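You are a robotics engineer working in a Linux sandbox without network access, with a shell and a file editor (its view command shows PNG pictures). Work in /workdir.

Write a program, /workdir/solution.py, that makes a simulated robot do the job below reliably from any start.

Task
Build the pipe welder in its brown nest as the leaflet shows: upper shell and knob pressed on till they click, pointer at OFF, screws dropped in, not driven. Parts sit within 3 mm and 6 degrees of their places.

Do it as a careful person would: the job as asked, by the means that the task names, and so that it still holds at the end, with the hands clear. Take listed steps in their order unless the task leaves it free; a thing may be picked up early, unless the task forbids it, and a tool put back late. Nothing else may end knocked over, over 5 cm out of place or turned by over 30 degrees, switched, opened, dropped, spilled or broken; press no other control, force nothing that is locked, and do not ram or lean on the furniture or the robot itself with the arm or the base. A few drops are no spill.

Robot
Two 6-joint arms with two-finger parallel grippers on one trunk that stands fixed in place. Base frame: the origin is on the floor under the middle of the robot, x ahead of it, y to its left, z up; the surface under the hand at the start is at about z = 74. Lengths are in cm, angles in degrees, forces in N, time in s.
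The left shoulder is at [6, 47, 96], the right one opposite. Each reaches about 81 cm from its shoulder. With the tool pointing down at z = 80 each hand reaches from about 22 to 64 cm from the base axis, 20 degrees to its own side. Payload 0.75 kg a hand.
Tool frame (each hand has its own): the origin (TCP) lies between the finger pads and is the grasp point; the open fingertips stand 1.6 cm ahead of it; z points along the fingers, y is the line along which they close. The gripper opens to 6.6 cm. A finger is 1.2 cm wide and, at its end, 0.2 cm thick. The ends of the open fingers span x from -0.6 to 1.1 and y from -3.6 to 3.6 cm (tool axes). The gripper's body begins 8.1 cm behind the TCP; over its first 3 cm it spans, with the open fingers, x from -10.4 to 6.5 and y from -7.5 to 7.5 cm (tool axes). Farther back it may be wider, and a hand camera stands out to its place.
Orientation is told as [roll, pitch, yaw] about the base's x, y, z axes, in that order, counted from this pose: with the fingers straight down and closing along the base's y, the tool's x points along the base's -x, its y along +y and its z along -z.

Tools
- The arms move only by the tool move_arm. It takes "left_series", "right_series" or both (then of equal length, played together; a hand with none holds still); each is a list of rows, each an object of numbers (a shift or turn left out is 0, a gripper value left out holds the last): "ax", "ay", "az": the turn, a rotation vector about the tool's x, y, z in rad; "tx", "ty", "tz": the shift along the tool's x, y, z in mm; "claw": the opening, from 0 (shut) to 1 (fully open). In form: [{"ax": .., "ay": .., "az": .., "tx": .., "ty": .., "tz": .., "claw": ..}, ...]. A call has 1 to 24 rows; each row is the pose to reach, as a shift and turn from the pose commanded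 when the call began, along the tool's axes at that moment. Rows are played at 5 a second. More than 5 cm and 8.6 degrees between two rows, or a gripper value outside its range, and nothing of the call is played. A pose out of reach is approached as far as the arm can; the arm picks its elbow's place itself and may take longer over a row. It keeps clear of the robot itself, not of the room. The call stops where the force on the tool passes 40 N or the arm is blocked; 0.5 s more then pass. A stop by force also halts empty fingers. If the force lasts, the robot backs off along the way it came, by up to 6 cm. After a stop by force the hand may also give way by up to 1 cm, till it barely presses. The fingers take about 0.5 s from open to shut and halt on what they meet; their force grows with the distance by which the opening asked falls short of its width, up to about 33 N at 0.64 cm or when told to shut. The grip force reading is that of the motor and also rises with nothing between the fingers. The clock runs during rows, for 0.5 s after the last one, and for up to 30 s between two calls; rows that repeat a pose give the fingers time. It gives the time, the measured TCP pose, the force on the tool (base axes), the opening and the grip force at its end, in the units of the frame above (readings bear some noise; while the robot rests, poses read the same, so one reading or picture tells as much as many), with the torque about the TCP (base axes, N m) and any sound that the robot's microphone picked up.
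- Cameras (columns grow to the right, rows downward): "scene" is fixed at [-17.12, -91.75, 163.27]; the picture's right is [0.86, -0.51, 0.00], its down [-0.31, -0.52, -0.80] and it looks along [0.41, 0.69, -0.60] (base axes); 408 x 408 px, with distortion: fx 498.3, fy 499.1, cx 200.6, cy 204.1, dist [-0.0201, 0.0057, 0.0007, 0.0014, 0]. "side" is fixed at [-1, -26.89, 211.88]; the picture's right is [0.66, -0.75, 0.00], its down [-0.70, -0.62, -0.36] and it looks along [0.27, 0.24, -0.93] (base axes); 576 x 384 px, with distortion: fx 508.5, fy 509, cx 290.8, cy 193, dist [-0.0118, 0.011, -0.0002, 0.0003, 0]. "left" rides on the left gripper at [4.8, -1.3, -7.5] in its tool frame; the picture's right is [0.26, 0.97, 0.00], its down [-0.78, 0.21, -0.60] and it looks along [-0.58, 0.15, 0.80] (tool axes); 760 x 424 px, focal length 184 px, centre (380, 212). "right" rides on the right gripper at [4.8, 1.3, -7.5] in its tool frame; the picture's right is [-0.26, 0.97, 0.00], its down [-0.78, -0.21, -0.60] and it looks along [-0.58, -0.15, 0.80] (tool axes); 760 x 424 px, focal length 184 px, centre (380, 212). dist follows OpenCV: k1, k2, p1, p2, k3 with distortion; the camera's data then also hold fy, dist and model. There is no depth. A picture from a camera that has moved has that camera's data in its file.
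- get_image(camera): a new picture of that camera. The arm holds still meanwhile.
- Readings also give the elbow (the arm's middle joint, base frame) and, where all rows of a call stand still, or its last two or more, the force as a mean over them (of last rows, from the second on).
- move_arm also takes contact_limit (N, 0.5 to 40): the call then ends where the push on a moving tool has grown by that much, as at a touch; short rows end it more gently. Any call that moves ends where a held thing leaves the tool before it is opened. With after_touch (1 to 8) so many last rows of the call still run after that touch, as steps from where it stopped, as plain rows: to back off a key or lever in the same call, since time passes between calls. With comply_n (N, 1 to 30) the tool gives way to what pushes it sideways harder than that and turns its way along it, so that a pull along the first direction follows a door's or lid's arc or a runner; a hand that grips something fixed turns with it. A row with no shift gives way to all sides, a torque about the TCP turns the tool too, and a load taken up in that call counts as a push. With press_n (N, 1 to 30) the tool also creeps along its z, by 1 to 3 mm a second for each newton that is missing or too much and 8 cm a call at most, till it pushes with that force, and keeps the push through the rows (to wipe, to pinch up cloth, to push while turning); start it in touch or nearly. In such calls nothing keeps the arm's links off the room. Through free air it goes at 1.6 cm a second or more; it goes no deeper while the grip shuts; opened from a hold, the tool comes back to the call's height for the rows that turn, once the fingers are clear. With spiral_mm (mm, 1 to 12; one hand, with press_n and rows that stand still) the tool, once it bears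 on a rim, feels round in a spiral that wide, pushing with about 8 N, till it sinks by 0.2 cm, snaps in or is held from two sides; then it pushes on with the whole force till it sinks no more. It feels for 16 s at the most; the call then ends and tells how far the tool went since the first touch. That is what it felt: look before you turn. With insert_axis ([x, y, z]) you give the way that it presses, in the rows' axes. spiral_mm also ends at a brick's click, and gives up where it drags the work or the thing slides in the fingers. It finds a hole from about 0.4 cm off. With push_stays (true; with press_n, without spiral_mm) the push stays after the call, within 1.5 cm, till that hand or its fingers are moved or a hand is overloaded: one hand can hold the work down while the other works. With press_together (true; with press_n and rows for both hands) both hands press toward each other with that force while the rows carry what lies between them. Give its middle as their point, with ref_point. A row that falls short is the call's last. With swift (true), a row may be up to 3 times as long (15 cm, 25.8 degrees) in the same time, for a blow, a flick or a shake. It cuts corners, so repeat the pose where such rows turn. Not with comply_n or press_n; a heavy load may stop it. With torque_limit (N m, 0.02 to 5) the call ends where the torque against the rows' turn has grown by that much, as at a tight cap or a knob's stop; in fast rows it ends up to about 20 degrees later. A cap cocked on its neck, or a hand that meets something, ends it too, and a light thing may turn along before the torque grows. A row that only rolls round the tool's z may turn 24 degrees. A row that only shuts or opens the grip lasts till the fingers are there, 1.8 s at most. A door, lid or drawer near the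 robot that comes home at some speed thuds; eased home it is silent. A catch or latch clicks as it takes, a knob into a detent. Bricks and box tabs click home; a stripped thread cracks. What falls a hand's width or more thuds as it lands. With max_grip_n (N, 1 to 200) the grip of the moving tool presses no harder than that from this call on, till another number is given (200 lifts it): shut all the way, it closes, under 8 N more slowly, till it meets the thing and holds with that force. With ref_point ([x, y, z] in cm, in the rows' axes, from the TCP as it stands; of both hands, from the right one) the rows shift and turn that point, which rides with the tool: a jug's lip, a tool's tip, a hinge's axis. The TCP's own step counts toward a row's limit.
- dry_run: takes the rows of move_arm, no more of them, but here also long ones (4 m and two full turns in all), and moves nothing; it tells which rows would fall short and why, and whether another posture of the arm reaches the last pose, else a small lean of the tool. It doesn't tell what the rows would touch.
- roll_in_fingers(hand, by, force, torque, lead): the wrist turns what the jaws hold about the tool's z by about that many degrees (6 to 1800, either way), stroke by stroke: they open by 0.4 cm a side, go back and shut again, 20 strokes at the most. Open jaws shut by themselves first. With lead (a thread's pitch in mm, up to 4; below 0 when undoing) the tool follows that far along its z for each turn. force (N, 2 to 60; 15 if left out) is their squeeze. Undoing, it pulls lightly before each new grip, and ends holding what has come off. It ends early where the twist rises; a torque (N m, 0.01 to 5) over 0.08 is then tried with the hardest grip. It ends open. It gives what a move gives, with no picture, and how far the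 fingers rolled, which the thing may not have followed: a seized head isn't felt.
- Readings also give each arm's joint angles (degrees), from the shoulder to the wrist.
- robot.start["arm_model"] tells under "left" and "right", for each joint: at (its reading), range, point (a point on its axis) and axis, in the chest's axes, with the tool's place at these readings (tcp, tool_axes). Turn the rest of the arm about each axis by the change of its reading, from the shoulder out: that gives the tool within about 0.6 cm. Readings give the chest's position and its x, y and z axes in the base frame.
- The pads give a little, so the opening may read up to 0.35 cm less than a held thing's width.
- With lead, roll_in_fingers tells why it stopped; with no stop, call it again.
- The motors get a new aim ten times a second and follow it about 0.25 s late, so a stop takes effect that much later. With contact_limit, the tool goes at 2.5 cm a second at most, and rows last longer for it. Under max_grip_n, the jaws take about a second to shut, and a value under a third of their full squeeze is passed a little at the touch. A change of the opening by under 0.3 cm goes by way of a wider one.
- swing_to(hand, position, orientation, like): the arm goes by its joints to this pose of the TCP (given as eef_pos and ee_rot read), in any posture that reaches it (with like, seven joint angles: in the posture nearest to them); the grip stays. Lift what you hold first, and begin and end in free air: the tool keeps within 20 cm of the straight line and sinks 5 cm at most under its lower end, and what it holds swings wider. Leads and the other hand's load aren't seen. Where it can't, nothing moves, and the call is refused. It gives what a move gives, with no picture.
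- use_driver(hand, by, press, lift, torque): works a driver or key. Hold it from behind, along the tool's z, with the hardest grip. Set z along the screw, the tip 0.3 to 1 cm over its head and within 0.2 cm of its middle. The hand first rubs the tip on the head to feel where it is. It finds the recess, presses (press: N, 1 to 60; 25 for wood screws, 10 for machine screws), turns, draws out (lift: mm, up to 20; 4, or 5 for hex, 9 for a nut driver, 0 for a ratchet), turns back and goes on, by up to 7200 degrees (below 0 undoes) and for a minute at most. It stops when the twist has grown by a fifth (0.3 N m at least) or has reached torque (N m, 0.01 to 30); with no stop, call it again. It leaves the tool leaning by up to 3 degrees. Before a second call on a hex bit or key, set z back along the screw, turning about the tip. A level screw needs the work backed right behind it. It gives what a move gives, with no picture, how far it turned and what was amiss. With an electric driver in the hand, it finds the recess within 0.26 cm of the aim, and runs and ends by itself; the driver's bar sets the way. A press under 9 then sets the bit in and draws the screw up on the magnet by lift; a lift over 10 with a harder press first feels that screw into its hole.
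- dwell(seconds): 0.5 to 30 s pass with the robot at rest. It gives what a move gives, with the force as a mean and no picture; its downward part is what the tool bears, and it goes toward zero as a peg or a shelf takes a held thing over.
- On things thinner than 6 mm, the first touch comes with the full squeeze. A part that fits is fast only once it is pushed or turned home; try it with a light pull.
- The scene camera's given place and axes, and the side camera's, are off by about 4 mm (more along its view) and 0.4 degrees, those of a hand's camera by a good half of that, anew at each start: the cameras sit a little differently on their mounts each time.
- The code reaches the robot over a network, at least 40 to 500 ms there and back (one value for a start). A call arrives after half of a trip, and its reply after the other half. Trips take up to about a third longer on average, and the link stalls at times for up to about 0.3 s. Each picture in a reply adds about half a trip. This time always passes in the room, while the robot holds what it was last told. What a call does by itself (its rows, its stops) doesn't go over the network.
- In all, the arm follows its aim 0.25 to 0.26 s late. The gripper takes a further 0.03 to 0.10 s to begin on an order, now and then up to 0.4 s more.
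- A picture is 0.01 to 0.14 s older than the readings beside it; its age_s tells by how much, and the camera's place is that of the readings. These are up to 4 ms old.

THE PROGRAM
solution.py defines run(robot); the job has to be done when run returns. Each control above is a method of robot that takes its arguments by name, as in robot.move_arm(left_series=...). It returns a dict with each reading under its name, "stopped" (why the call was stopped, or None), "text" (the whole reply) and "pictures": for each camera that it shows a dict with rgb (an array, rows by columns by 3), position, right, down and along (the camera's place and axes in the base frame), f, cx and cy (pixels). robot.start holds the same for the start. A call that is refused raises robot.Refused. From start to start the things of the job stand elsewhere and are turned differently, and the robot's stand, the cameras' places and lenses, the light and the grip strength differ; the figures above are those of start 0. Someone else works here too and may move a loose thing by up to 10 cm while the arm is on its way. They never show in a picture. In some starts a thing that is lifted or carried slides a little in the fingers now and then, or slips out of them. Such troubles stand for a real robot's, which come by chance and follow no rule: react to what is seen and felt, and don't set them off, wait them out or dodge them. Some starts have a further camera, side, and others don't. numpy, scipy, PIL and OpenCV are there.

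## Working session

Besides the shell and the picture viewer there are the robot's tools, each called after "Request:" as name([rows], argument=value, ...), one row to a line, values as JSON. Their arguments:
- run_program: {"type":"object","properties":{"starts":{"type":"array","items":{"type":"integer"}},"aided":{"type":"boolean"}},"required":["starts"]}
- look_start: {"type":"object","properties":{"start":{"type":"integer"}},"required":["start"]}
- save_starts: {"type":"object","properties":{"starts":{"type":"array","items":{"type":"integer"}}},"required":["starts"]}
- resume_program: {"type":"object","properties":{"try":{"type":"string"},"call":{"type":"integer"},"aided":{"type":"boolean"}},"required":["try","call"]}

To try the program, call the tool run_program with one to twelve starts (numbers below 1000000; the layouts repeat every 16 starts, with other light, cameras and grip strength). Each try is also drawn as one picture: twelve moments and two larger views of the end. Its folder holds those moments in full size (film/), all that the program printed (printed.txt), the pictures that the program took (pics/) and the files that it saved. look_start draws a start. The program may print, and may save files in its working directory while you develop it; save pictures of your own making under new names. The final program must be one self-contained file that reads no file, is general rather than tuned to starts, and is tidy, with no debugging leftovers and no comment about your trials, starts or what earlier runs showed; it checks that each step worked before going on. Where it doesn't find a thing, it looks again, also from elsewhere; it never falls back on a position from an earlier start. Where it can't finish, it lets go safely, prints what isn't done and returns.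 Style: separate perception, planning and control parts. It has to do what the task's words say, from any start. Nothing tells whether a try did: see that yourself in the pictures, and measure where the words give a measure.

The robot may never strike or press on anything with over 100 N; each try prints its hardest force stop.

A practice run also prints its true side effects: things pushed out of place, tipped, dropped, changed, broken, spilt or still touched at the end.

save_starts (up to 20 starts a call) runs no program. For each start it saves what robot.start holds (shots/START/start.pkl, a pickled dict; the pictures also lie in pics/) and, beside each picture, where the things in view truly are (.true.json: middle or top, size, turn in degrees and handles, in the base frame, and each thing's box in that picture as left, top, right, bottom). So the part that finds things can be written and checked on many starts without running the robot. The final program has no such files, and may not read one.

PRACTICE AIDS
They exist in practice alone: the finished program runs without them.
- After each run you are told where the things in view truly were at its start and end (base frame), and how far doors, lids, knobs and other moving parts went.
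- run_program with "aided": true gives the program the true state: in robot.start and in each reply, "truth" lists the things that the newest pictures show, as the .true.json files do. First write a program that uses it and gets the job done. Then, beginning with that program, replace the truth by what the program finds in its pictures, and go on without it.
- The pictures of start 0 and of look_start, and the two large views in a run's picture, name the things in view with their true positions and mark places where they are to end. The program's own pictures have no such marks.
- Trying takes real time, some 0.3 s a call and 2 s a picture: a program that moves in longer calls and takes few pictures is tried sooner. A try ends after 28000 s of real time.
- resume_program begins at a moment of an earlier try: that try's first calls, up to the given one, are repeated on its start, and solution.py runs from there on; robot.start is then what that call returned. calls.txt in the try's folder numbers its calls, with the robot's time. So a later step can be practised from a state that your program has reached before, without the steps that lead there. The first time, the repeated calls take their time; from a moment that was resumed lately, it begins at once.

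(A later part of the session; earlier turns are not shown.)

```bash
cd /workdir && wc -l src/*.py && cat src/j_work.py
```

```text
   227 src/a_geometry.py
   269 src/b_shapes.py
   269 src/c_vision.py
   130 src/d_scene.py
    47 src/da_station.py
   279 src/db_evidence.py
    97 src/dc_screw.py
   132 src/e_kinematics.py
    66 src/f_eye.py
   203 src/g_arm.py
   282 src/h_plan.py
   203 src/i_look.py
   467 src/j_work.py
    14 src/k_run.py
  2685 total
# ======================================================================================
# The job: handling the parts
# ======================================================================================

SCREW_SQUEEZE = 12.0
TOUCH = 4.5
HARDEST_PRESS = 13.0
ATTEMPTS = 10


class Load:
    """A part in a hand. held is its pose in the tool's frame, goal the pose that it is to take.

    pinch: the part's point between the fingertips. twist: the turn about its axis with which it is set down.
    """

    def __init__(self, name, move, held, asked):
        self.name, self.kind, self.move, self.arm = name, KINDS[name], move, move.arm
        self.held, self.pinch, self.support = held, apply(inverse(held), TIP), 0.0
        self.goal, self.twist, self.views, self.tries, self.mishaps = move.goal, pose(), [], 0, 0
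        self.gap = self.arm.gap
        self.least_gap = asked + 0.04 if self.kind.screw else max(self.arm.gap - 0.4, self.arm.gap / 2)

    def refine(self, view, scene):
        """Finds the part's pose in the tool's frame anew, as it may have slid or turned."""
        if not self.is_held():
            raise Mishap("the %s slipped out" % self.name)
        if self.kind.screw or self.kind.stem and self.tries:
            self._refine_by_ends(view)
        elif not self.kind.stem:
            self._refine_by_edges(view, scene.backdrop([self.name], apply(view.tool, TIP)))

    def _refine_by_ends(self, view):
        if self.kind.screw and self.gap - self.arm.gap > 0.12:
            self.held = self.held @ pose((self.gap - self.arm.gap) / (2 * FINGER_TAPER) * UP)
            self.gap, self.views = self.arm.gap, []
        self.views = self.views[-1:] + [view]
        if len(self.views) == 2:
            place = view.tool @ self.held
            sight = ScrewSight(self.views, place) if self.kind.screw else StemSight(self.views, place, self.kind)
            self.held = inverse(view.tool) @ sight.pose(0.2, view.tool[:3, 1])
            note("rod", self.arm.gap, sight.head, sight.head_noise, sight.end, sight.end_noise, lean_of(self.place()), screw=sight)

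    def _refine_by_edges(self, view, others):
        """One picture hardly tells depth, so a pose leaves the last one only by turning, or by sliding one way."""
        def fit_from(pitch=0, x=0, z=0, doubts=(0.05, 3.0, 0.05)):
            start, expected = (view.tool @ shifted(pitched(held, pitch), (x, 0, z)) for held in (self.held, pinched))
            prior = belief([doubts[0], 0.03, doubts[2]], [1.2, doubts[1], 1.2], view.tool)
            return Fit([view], self.kind.shape, start, carried(prior, start[:3, 3] - apply(view.tool, TIP)), others,
                       (6, 4, 3, 2), 3.0 if self.kind.big else 2.0, expected)

        hidden, view.hidden = view.hidden, view.bare
        pinched = shifted(self.held, TIP - apply(self.held, self.pinch))
        fit = first = fit_from() if self.support else fit_from(doubts=(0.07, 2.0, 0.15))
        if fit.support < max(0.92 * self.support, 0.3):
            fits = [fit_from(pitch=pitch, doubts=(doubt, 5, doubt)) for size, doubt in ((7, 0.07), (16, 0.15), (28, 0.2))
                    for pitch in (-size, size)]
            fits += [fit_from(x=x, doubts=(0.2, 2, 0.04)) for x in (-0.4, 0.4)]
            fits += [fit_from(z=z, doubts=(0.04, 2, 0.2)) for z in (-0.3, 0.3, 0.7)]
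            other = max(fits, key=lambda found: found.support)
            fit = other if other.support > fit.support * (1.06 if self.kind.big else 1.17) + 0.02 else fit
        view.hidden = hidden
        note("held", self.name, "%.2f" % fit.support, fit.count, difference(self.held, inverse(view.tool) @ fit.place), "" if fit is first else "other %.2f" % first.support, fit=fit)
        self.held = inverse(view.tool) @ fit.place
        if fit is not first or not self.support:
            self.pinch = apply(inverse(self.held), TIP)
        self.support = max(fit.support, 0.95 * self.support)

    def is_held(self):
        return self.arm.gap > self.least_gap

    def place(self):
        return self.arm.tool @ self.held

    def miss(self):
        return apply(self.goal, self.kind.nose) - apply(self.place(), self.kind.nose)

    def height(self):
        return -self.miss()[2]

    def bearing(self):
        """The force with which the part bears on something, friction in the joints included."""
        return self.arm.force[2] + self.kind.weight

    def entered(self):
        return self.height() < self.kind.sure + 0.07

    def touched_at(self, height):
        """Corrects the part's depth before the camera by the height at which it met its seat's rim."""
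        excess = height - self.kind.entry - 0.06 * bool(self.kind.slant)
        sight = (apply(self.held, self.kind.nose) - self.arm.camera.mount[:3, 3]) * [1, 0, 1]
        if abs(excess) < 0.35 and not self.kind.big and not self.kind.screw:
            self.held = shifted(self.held, -0.6 * excess * sight / (self.arm.tool[2, :3] @ sight))
            self.pinch = apply(inverse(self.held), TIP)

    def sides(self):
        """The level directions along and across the fingers' closing; the second one flips from try to try."""
        across = unit(self.tool_at(0)[:3, 1] * [1, 1, 0])
        return across, np.cross(UP, across) * (-1) ** self.tries

    def tool_at(self, height):
        """The tool's pose that holds the part at a height over its goal."""
        return shifted(self.goal, height * UP) @ inverse(self.held)

    def lower(self, height, force, stride=0.4):
        """Goes down to a height over the goal, or till the part bears on something with a force."""
        for step in range(12):
            way = self.height() - height
            if way < 0.04 or self.bearing() > force:
                break
            self.arm.sink(min(way + 0.05, stride), 0.14)


class Worker:
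    """Picks the parts up and sets them in."""

    def __init__(self, lookout):
        self.lookout, self.scene, self.arms = lookout, lookout.scene, lookout.arms
        self.load, self.upset, self.squeeze = None, False, 15.0
        self.failed, self.tamped = [], False

    def approach(self, name, move):
        """Brings the open fingers round a part. Returns the pose that the tool should have."""
        arm, grasp, scene, kind, lookout = move.arm, move.grasp, self.scene, KINDS[name], self.lookout
        lookout.use(arm)
        scene.places[name] = move.start
        tool, judge = grasp.twisted(move.start, move.twist) @ grasp.hand, Judge(scene.relief([name]))
        gap = judge.opening(tool, grasp.gap(move.twist))
        rise = apply(move.start, kind.skin)[:, 2].max() - apply(tool, finger_points(gap))[:, 2].min()
        arm.travel(shifted(tool, (rise + 0.8) * UP), max(gap, 2.5), CRUISE)
        view = lookout.look(arm)
        doubt = 0.06 if scene.at_home(name) else 0.09 if view.placed else 0.2
        tipping = 0.7 if lean_of(move.start) < 3 else 3.0
        fit = lookout.measure(name, [view], move.start, [doubt, doubt, 0.04 * tipping], [tipping, tipping, 2.5])
        if not scene.at_home(name) and fit.support < 0.35 and lookout.shows(name, view, fit.place) < 0.1:
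            raise Mishap("the %s isn't where it was" % name)
        scene.places[name] = fit.place
        tool = arm.tool @ inverse(view.tool) @ grasp.twisted(fit.place, move.twist) @ grasp.hand
        miss = arm.home_in(tool, across=0.08 if kind.screw else 0.12, gap=gap, clear=np.clip(rise - 0.5, 0, 1))
        note("near", name, gap, miss, arm.force[2])
        if length(miss[:2]) > 0.35 or miss[2] < -0.4:
            raise Mishap("the fingers don't get round the %s" % name)
        for step in range(3 if np.ptp(apply(fit.place, kind.skin)[:, 2]) < 0.7 else 0):
            if arm.force[2] < TOUCH:
                arm.sink(0.12)
        return tool

    def pick(self, name, move):
        """Takes a part up."""
        arm, grasp, kind = move.arm, move.grasp, KINDS[name]
        tool = self.approach(name, move)
        asked = np.clip(0.48 - 0.64 * SCREW_SQUEEZE / self.squeeze, 0.08, 0.2) if kind.screw else 0.0
        arm.close(asked, grasp.width > 0.6)
        held = inverse(arm.tool) @ tool @ inverse(grasp.hand)
        held = shifted(inverse(grasp.hand), (apply(held, apply(grasp.hand, TIP)) - TIP) * [1, 0, 1])
        note("grip", name, arm.gap, arm.grip, arm.force[2])
        if not max(grasp.width - 0.45, asked + 0.05) < arm.gap < grasp.width + 0.3:
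            raise Mishap("the fingers missed the %s" % name)
        self.squeeze = max(self.squeeze, arm.grip)
        load = self.load = Load(name, move, held, asked)
        load.twist = inverse(self.target(load)) @ move.goal
        arm.rise(3.5)
        load.refine(self.lookout.look(arm, load), self.scene)

    def target(self, load):
        """The load's goal in the scene. Its own goal also allows for the arm's error."""
        return (self.scene.seat(load.name) if load.move.to_seat else load.move.goal) @ load.twist

    def is_reachable(self, load):
        """Whether the hand can bring a load to its goal, the way that it now sits in the fingers."""
        arm, tool = load.arm, load.tool_at(0)
        if not arm.chain.reaches(arm.chain.forward(arm.calibration.joints(tool)), 0.3):
            return False
        if angle_between(load.held, inverse(load.move.grasp.hand)) < 4:
            return True
        judge = Judge(self.scene.relief([load.name]))
        return judge.relief.room(apply(tool, BODY_POINTS), 0.2) > 0 and judge.fingers_room(tool, arm.gap, 0.0) > -0.5

    def carry(self, load, height):
        """Brings a load over its goal, or over one that looks alike if it has turned in the fingers."""
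        arm = load.arm
        for attempt in range(3):
            if not self.is_reachable(load):
                _, goal = Judge(self.scene.relief([load.name])).best(
                    arm, inverse(load.held), [load.goal @ twist for twist in load.kind.alike()], arm.gap, height, 0.35, 0.4)
                if goal is None:
                    break
                load.twist, load.goal = load.twist @ inverse(load.goal) @ goal, goal
            hanging = apply(arm.tool, TIP)[2] - apply(load.place(), load.kind.skin)[:, 2].min()
            arm.travel(load.tool_at(height), None, CRUISE + hanging)
            self.sight(load)
            if self.is_reachable(load):
                return
        raise Mishap("the %s has turned in the fingers" % load.name)

    def sight(self, load):
        """Measures the load and its goal in one picture."""
        view = self.lookout.look(load.arm, load)
        if load.move.to_seat and self.scene.seated:
            self.lookout.find_shell(view)
        load.refine(view, self.scene)
        load.goal = load.arm.tool @ inverse(view.tool) @ self.target(load)

    def set_down(self, load):
        """Stands a load on the bench."""
        load.arm.glide(load.tool_at(0.5), step=0.6)
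        load.lower(-0.15, 5.0)
        self.scene.places[load.name] = self.target(load) @ inverse(load.goal) @ shifted(load.place(), -load.height() * UP)
        self.let_go(load)

    def let_go(self, load):
        """Opens the fingers as far as there is room, and lifts them clear."""
        arm, width, judge = load.arm, load.move.grasp.width, Judge(self.scene.relief([load.name]))
        tool = self.target(load) @ inverse(load.goal) @ arm.tool
        top = apply(load.place(), load.kind.skin)[:, 2].max()
        arm.relax()
        self.load, gap = None, judge.widest(tool, width)
        arm.set_gap(gap)
        note("open", gap, arm.gap, arm.grip, arm.force[2])
        if arm.gap > gap + 0.05 and arm.grip > 1.5:
            gap = min(arm.gap + 0.4, FULL_GAP)
            arm.set_gap(gap)
        wider = judge.widest(shifted(tool, 0.5 * UP), width)
        if wider > gap + 0.3:
            arm.rise(0.6)
            arm.set_gap(wider)
        arm.rise(max(top - apply(arm.tool, finger_points(arm.gap))[:, 2].min() + 1.0, 1.0))

    def land(self, load):
        """Lowers a load onto its seat's rim, or past it. A part without a chamfer comes with one edge first."""
        arm, kind, landing = load.arm, load.kind, load.goal
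        along = load.sides()[1]
        if kind.slant:
            landing = nudged(landing, np.r_[0.1 * along + 0.05 * UP, np.radians(kind.slant) * np.cross(along, UP)])
        if kind.screw:
            landing = shifted(landing, along * min(0.06 * (load.tries // 2 % 4), 0.15))
        arm.home_in(shifted(landing, (kind.entry + (0.3 if kind.big else 0.25)) * UP) @ inverse(load.held),
                    apply(load.held, kind.nose), 0.06 if kind.screw else 0.08, 0.15, 3)
        load.lower(kind.sure, TOUCH, 0.19)

    def feel_round(self, load):
        """Slides a load that lightly bears on a rim to and fro, and follows it down where it gives."""
        arm, (across, along) = load.arm, load.sides()
        if load.bearing() > 6:
            arm.push(UP * min(0.035 * (load.bearing() - 4), 0.3))
        if not load.kind.slant:
            toward = unit(load.miss() * [1, 1, 0])
            arm.sweep(*[toward * reach for reach in (0.2, 0.35, 0.35, 0, 0)])
            load.lower(load.kind.sure, TOUCH - 1, 0.15)
        if not load.entered():
            miss = load.miss() * [1, 1, 0]
            middle, end = miss @ across, miss @ along - 0.24
            arm.sweep(*[across * (middle + side) + along * reach for side, reach in zip(
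                [0.3, 0.3, -0.3, -0.3] * 3, np.linspace(end + 0.42, end, 12))], miss - 0.1 * along, miss - 0.1 * UP)
            load.lower(load.kind.sure, TOUCH, 0.15)

    def try_entry(self, load):
        """Lands a load on its seat and feels for the way in. Tells whether it went in."""
        self.land(load)
        trace = [state(load)]
        rim = load.height()
        for attempt in range(0 if load.kind.screw else 2):
            before = load.height()
            if not load.entered():
                self.feel_round(load)
                trace += [state(load)]
            if load.height() > before - 0.1:
                break
        note("TRY", load.name, "IN" if load.entered() else "no", *trace)
        if load.entered():
            return True
        load.touched_at(rim)
        return False

    def is_in_hole(self, load):
        """Checks with a look that a screw goes down its hole, and not past the shell."""
        view, kind = self.lookout.look(load.arm, load), load.kind
        place, hole = view.tool @ load.held, apply(self.scene.seat(load.name), kind.entry * UP)
        sunk = hole[2] - place[2, 3]
        sight = ScrewSight([view], place, sunk)
        across, along = sight.end + sight.axes @ (apply(place, sunk * UP) - hole)
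        note("hole", across, along, sight.end_noise, sight.head, load.arm.gap, state(load), screw=sight)
        return abs(across) < 0.3 and along > -0.5 and sight.head[1] < 0.15

    def push_home(self, load):
        """Takes a load that has entered down to where it can be let go. Tells whether it got there."""
        arm, kind, heard = load.arm, load.kind, len(load.arm.sounds)
        if kind.screw:
            load.lower(kind.entry - 0.55, TOUCH, 0.22)
            if load.height() > kind.entry - 0.42 or not self.is_in_hole(load):
                return False
        elif not kind.stem:
            load.refine(self.lookout.look(arm, load), self.scene)
        note("in", state(load), lean_of(load.place()))
        if load.height() > kind.entry - 0.12 or lean_of(load.place()) > kind.slant + 4:
            return False
        load.lower(kind.drop, 7.0)
        if kind.screw and load.height() < kind.entry - 0.8:
            return True
        for wiggle in range(3):
            if load.height() > kind.drop + 0.15 and len(arm.sounds) == heard:
                miss = load.miss() * [1, 1, 0]
                arm.sweep(*[miss + [x, y, 0] for x, y in circle(0, 0, 0.2, 6)], miss)
                load.lower(kind.drop, 7.0)
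                note("wiggle", state(load))
        if load.name == "pointer knob" and load.height() < 0.35 and len(arm.sounds) == heard:
            load.lower(-0.3, 9.0)
        note("down", state(load))
        return load.height() < kind.drop + 0.25 and length(load.miss()[:2]) < 0.33

    def insert(self, load):
        """Brings a load from over its seat into it, and lets it go."""
        arm, kind = load.arm, load.kind
        while not (self.try_entry(load) and self.push_home(load)):
            load.tries += 1
            if load.tries % (6 if kind.stands else 16) == 0:
                raise Mishap("the %s doesn't go in" % load.name)
            arm.rise(max(kind.entry + 0.7 - load.height(), 0.3))
            if kind.screw or kind.stem:
                load.views = [self.lookout.look(arm, load)]
                arm.rise(1.0)
            self.sight(load)
            if not self.is_reachable(load):
                self.carry(load, kind.entry + 1.2)
        self.scene.places[load.name] = self.target(load)
        self.let_go(load)

    def is_seated(self, name, arm):
        """Checks with a look whether a part that was let go sits in its seat."""
        arm.set_gap(max(arm.gap, min(arm.gap + 1.5, 4.0)))
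        found = self.lookout.standing(name, [self.lookout.look(arm)], self.scene.places[name])
        if found is None or not found.plausible:
            return False
        self.scene.places[name] = found.place
        return self.scene.in_seat(name)

    def catches(self):
        """How many catches hold, going by the sounds."""
        return self.lookout.sounds.count("snap") - self.lookout.sounds.count("pop")

    def press(self, point, force, way):
        """Presses on a point with shut fingertips, till something clicks, a force is reached or a way is made."""
        choice = Judge(self.scene.relief()).pressing(self.arms, point + 0.3 * UP)
        if choice is None:
            return
        arm, tool = choice
        self.lookout.use(arm)
        arm.travel(shifted(tool, 1.5 * UP), 0, CRUISE)
        view, before = self.lookout.look(arm), self.catches()
        tool = arm.tool @ inverse(view.tool) @ tool
        arm.home_in(shifted(tool, 0.2 * UP), across=0.15, along=0.2, tries=2)
        for step in range(12):
            arm.sink(0.2)
            note("press", apply(arm.tool, TIP) - point, arm.force, arm.sounds)
            if arm.force[2] > force or self.catches() != before or tool[2, 3] - arm.tool[2, 3] > way + 0.3:
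                break
        arm.rise(2.5)

    def tamp(self, name):
        """Presses lightly on a part that has stuck on the way into its seat."""
        crown = KINDS[name].crown
        point = apply(self.scene.places[name], crown)
        note("TAMP", name)
        self.press(point, 7.0, point[2] - apply(self.scene.seat(name), crown)[2] + 0.3)
        self.tamped = True

    def latch(self):
        """Presses the seated parts that have a catch until each has clicked. Tells whether they all hold."""
        names = [name for name in self.scene.seated if KINDS[name].buttons]
        for name in names[::-1]:
            for button in KINDS[name].buttons:
                if self.catches() < len(names):
                    self.press(apply(self.scene.seat(name), button), HARDEST_PRESS, 1.0)
        return self.catches() >= len(names)

    def recover(self, keep=True):
        """Gets the hand clear after a mishap. What it still holds is stood on the bench, unless it would fall over."""
        load, arm = self.load, self.lookout.active
        if load is None and 0.05 < arm.gap < 6:
            arm.set_gap(arm.gap + 0.5)
        if load is not None:
            self.scene.places[load.name] = load.place()
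            load.mishaps += 1
        arm.rise(max(1.0, CRUISE - 1 - apply(arm.tool, TIP)[2]))
        if load is not None and not load.is_held():
            self.load = None
        elif load is not None and (load.kind.stands or load.mishaps > 2 or not keep):
            load.move = Planner(self.scene, [arm], load.name).put_back(load.move, load.held)
            load.goal, load.twist = load.move.goal, pose()
            arm.travel(load.tool_at(2.0), None, CRUISE + 2)
            self.set_down(load)
        self.upset = False

    def take(self, name):
        """Plans a part's next move, and picks it up."""
        move = Planner(self.scene, self.arms, name, self.failed).next_move()
        if move is None:
            raise Mishap("no hand can take the %s as it lies" % name)
        note("PLAN", name, move.arm.side, move.grasp.width, move.grasp.lean, move.twist, move.to_seat, move.cost)
        self.failed.append(move.grasp)
        self.tamped = False
        self.pick(name, move)

    def deliver(self, load):
        """Ends a load's move. Tells whether it then sits in its seat."""
        if not load.move.to_seat:
            self.carry(load, 1.5)
            self.set_down(load)
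            self.failed.pop()
            return False
        self.carry(load, load.kind.entry + 1.2)
        self.insert(load)
        return self.is_seated(load.name, load.arm)

    def advance(self, name, jammed):
        """Does what a part that is in sight needs next. Tells whether it then sits in its seat."""
        scene = self.scene
        if self.load is None:
            if scene.in_seat(name) and not jammed:
                return True
            if KINDS[name].crown and scene.over_seat(name) and not self.tamped:
                self.tamp(name)
                return False
            self.take(name)
        return self.deliver(self.load)

    def install(self, name):
        """Does one part's step of the leaflet. Tells whether that worked."""
        scene, jammed, self.failed = self.scene, False, []
        for attempt in range(ATTEMPTS):
            note("ATTEMPT", name, attempt, snapshot=(self, name))
            try:
                if self.upset:
                    self.recover()
                if name not in scene.seated:
                    if self.load is None and not self.lookout.locate(name, attempt > 0):
                        return False
                    seated, jammed = self.advance(name, jammed), False
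                    if not seated:
                        continue
                    scene.seat_part(name)
                if self.latch():
                    return True
                if KINDS[name].buttons:
                    scene.seated.remove(name)
                    jammed = True
            except Mishap as mishap:
                note("MISHAP", str(mishap))
                self.upset = True
        return False

    def withdraw(self):
        """Lets go of what is held and takes both hands away."""
        for attempt in range(4):
            try:
                if self.upset or self.load:
                    self.recover(keep=False)
                for arm in self.arms:
                    self.lookout.park(arm)
                return
            except Mishap:
                self.upset = True


def pitched(held, degrees):
    """A held part's pose after it has turned about the line between the fingertips."""
    return pose(TIP) @ turn("y", degrees) @ pose(-TIP) @ held
```

```bash
cd /workdir && cat src/g_arm.py src/k_run.py
```

```text
FULL_GAP = 6.6
TIP = np.array([TIP_X, 0.0, TIP_Z])


class Mishap(Exception):
    """A step can't go on as planned."""


class Arm:
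    """Moves a hand to true poses, allowing for the sag and the friction of its joints."""

    def __init__(self, robot, side, sounds):
        self.robot, self.side, self.sounds = robot, side, sounds
        self.chain = Chain(robot.start["arm_model"][side], robot.start["chest position"])
        self.calibration = Calibration(self.chain)
        self._take(robot.start)
        self.camera = HandCamera(robot.start["pictures"][side], self.read_pose, self.calibration)
        self.heading = np.zeros(6)
        self.trim = np.zeros(3)
        self.aim, self.aim_lost = self._command(self.joints, self.heading), True

    def _take(self, reply):
        angles = Rotation.from_euler("xyz", reply[self.side + "_ee_rot"], degrees=True)
        self.read_pose = pose(reply[self.side + "_eef_pos"], angles.as_matrix()) @ DOWN
        self.joints = self.chain.solve(self.read_pose)
        self.gap = reply[self.side + "_finger_gap"]
        self.force, self.grip = np.array(reply[self.side + "_contact_force"]), reply[self.side + "_grip_force"]
        self.reply = reply
        self.sounds += re.findall("snap|pop", str(reply.get("heard", "")))

    @property
    def tool(self):
        return self.calibration.tool(self.joints)

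    def _slack(self, joints):
        """How far each joint sags from its command, and how far friction holds it to either side of that."""
        tool, points, _ = self.chain.frames(joints)
        outward = about_z(np.radians(joints[0]))[:, 0]
        elbow, wrist, hand = (np.array([points[2], points[3], tool[:3, 3]]) - points[0]) @ outward / 50
        sag = np.array([0, 0.38 * elbow + 0.66 * wrist + 0.33 * hand, 1.0 * (wrist - elbow) + 0.2 * (hand - elbow),
                        0, 0.6 * (hand - wrist) - 0.12, 0])
        return sag, np.array([0.17, 0.3, 0.25, 0.15, 0.28, 0.2]) + 0.45 * np.abs(sag)

    def _command(self, joints, heading):
        """The pose to command so that joints moving with a heading (-1 to 1 each) come to these angles."""
        sag, friction = self._slack(joints)
        return shifted(self.chain.forward(joints - sag + heading * friction), self.trim)

    def _send(self, aims, gap=None, **options):
        """Plays commanded poses."""
        steps, last = [], self.aim
        for aim in aims:
            count = int(max(length(aim[:3, 3] - last[:3, 3]) / 4.8, angle_between(last, aim) / 8.3)) + 1
            steps += [blend(last, aim, (k + 1) / count) for k in range(count)]
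            last = aim
        for first in range(0, len(steps), 24):
            rows = []
            for aim in steps[first:first + 24]:
                step = inverse(self.aim) @ aim
                rows.append(dict(zip(("tx", "ty", "tz", "ax", "ay", "az"),
                                     np.r_[10 * step[:3, 3], spin_vector(step)].tolist())))
                if gap is not None:
                    rows[-1]["claw"] = float(np.clip(gap / FULL_GAP, 0, 1))
            self._take(self.robot.move_arm(**{self.side + "_series": rows}, **options))
            self.aim = aim
            self.aim_lost |= "out of reach" in self.reply["text"]
            if self.reply["stopped"]:
                self.heading, self.trim, self.aim = np.zeros(6), np.zeros(3), self.read_pose
                self.aim_lost = True
                raise Mishap(self.reply["stopped"])

    def _follow(self, path, gap=None, **options):
        """Leads the joints through a list of angles."""
        aims, last = [], self.joints
        for joints in path:
            self.heading = np.clip(self.heading + (joints - last) / 0.15, -1, 1)
            aims.append(self._command(joints, self.heading))
            last = joints
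        self._send(aims, gap, **options)

    def _line(self, start, end, step):
        """The joints along a straight line of the tool; it slows down toward its end."""
        count = int(max(length(end[:3, 3] - start[:3, 3]) / step, angle_between(start, end) / 6)) + 1
        shares = np.r_[np.arange(1, count), count - 0.35, count] / count
        return [self.calibration.joints(blend(start, end, share)) for share in shares]

    def glide(self, *tools, step=2.0, gap=None, **options):
        """Moves in straight lines through tool poses, by about step cm in a row."""
        path, last = [], self.tool
        for tool in tools:
            path += self._line(last, tool, step)
            last = tool
        self._follow(path, gap, **options)

    def _swing(self, start, end):
        """The joints along the way that turns them all evenly."""
        samples = [self.chain.forward(start + (end - start) * share) for share in np.linspace(0, 1, 9)]
        count = int(sum(max(length(b[:3, 3] - a[:3, 3]) / 4.0, angle_between(a, b) / 7.5)
                        for a, b in zip(samples, samples[1:]))) + 1
        return [start + (end - start) * share for share in np.r_[0.4, np.arange(1, count), count - 0.35, count] / count]

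    def travel(self, tool, gap=None, cruise=0.0):
        """Moves through free air to a tool pose, crossing over with the fingertips no lower than a height."""
        if self.aim_lost:
            self.find_aim()
        self.trim = np.zeros(3)
        start = self.tool
        rise, over = (shifted(end, max(0.0, cruise - apply(end, TIP)[2]) * UP) for end in (start, tool))
        path = self._line(start, rise, 2.5)[:-2] + [self.calibration.joints(rise)]
        path += self._swing(path[-1], self.calibration.joints(over))
        if over[2, 3] > tool[2, 3] + 0.01:
            path += self._line(over, tool, 2.5)
        self._follow(path, gap)
        droop = tool[2, 3] - self.tool[2, 3]
        if self.aim_lost:
            self.find_aim()
        elif droop > 0.2:
            self.trim = UP * min(droop, 1.0)

    def find_aim(self):
        """Gives the arm a known command again. The hand has to be in free air."""
        aim = self._command(self.joints, np.zeros(6))
        angles = Rotation.from_matrix((aim @ DOWN)[:3, :3]).as_euler("xyz", degrees=True)
        self.aim_lost = False
        try:
            self._take(self.robot.swing_to(hand=self.side, position=aim[:3, 3].tolist(), orientation=angles.tolist(),
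                                           like=self.reply[self.side + "_joint angles"]))
            self.aim = aim
        except self.robot.Refused:
            pass

    def push(self, *shifts, gap=None, **options):
        """Shifts the command as it stands by each of some vectors in turn, one in a row."""
        self._send([shifted(self.aim, shift) for shift in shifts], gap, **options)

    def sweep(self, *shifts):
        """Takes the fingertips to each of some offsets in turn: sideways by the wrist alone, up or down by the arm."""
        wrist = apply(self.aim, [0, 0, -self.chain.hand])
        lever = apply(self.aim, TIP) - wrist
        self._send([pose(wrist + shift * UP, spin(np.cross(UP, shift) / lever[2])) @ pose(-wrist) @ self.aim
                    for shift in shifts])

    def rise(self, height, gap=None):
        """Lifts the hand straight up, gently at first."""
        start = self.tool
        lifts = [lift for lift in (0.15, 0.35, 0.6, 1.0, 1.6, 2.4, 3.5, 5.0, 7.0) if lift < height] + [height]
        self._follow([self.calibration.joints(shifted(start, lift * UP)) for lift in lifts], gap)

    def sink(self, depth, step=0.12):
        """Lowers the command of a hand that last moved down."""
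        count = int(abs(depth) / step) + 1
        self.push(*[-UP * depth * (k + 1) / count for k in range(count)])

    def relax(self):
        """Stops pressing on what the hand touches, without lifting it."""
        eased = self._command(self.joints, np.zeros(6))
        share = min(1.0, (0.6 + 0.055 * max(self.force[2], 0)) / max(eased[2, 3] - self.aim[2, 3], 0.1))
        self.heading = self.heading * (1 - share)
        self._send([blend(self.aim, eased, share)])

    def axes_at(self, tool):
        """Outward from the shoulder, sideways and up, as rows."""
        return about_z(np.radians(self.chain.bearing(tool[:3, 3]))).T

    def home_in(self, tool, point=TIP, across=0.08, along=0.12, tries=4, gap=None, clear=0.0):
        """Brings a point of the tool to its place in a pose, always arriving from the same side.

        clear lengthens the straight way down. Returns what is left of the way.
        """
        outward, sideways, _ = self.axes_at(tool)
        side = sideways * (-1 if self.side == "right" else 1)
        for attempt in range(tries):
            run_up = shifted(tool, (0.9 + clear) * UP - 0.35 * outward + 0.35 * side)
            path = self._line(self.tool, run_up, 1.5)[:-1]
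            path[-1] = self.calibration.joints(run_up)
            path += [self.calibration.joints(shifted(tool, lift * UP + short * (side - outward)))
                     for lift, short in ((0.8 + clear, 0.1), (0.65 + clear, 0), (0.35 + clear / 3, 0), (0.12, 0), (0, 0))]
            self._follow(path, gap)
            miss = apply(tool, point) - apply(self.tool, point)
            if self.force[2] > 5.5:
                self.trim = self.trim + max(miss[2], 0.15) * UP
            elif length(miss[:2]) < across and abs(miss[2]) < along:
                break
            else:
                self.trim = self.trim + np.clip(miss, -1, 1) * (1.0 if attempt == 0 else 0.75)
        return miss

    def set_gap(self, gap, **options):
        self._send([self.aim], gap, **options)

    def close(self, gap, gently):
        """Grips. A gentle start lets the part settle between the fingers."""
        for force in (7, 200) if gently else (200,):
            self.set_gap(gap, max_grip_n=force)

    def look(self):
        """A view from the hand's camera."""
        reply = self.robot.get_image(camera=self.side)
        self.sounds += re.findall("snap|pop", str(reply.get("heard", "")))
        picture = reply["pictures"][self.side]
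        return picture, self.camera.view(picture, self.gap)


def run(robot):
    lookout = Lookout(robot)
    try:
        lookout.prepare()
    except Mishap as mishap:
        print("Nothing is built:", mishap)
        return
    worker, steps = Worker(lookout), list(KINDS)
    while steps and worker.install(steps[0]):
        steps.pop(0)
    worker.withdraw()
    print("Not done: " + ", ".join(steps) if steps else "The pipe welder is built.")
```

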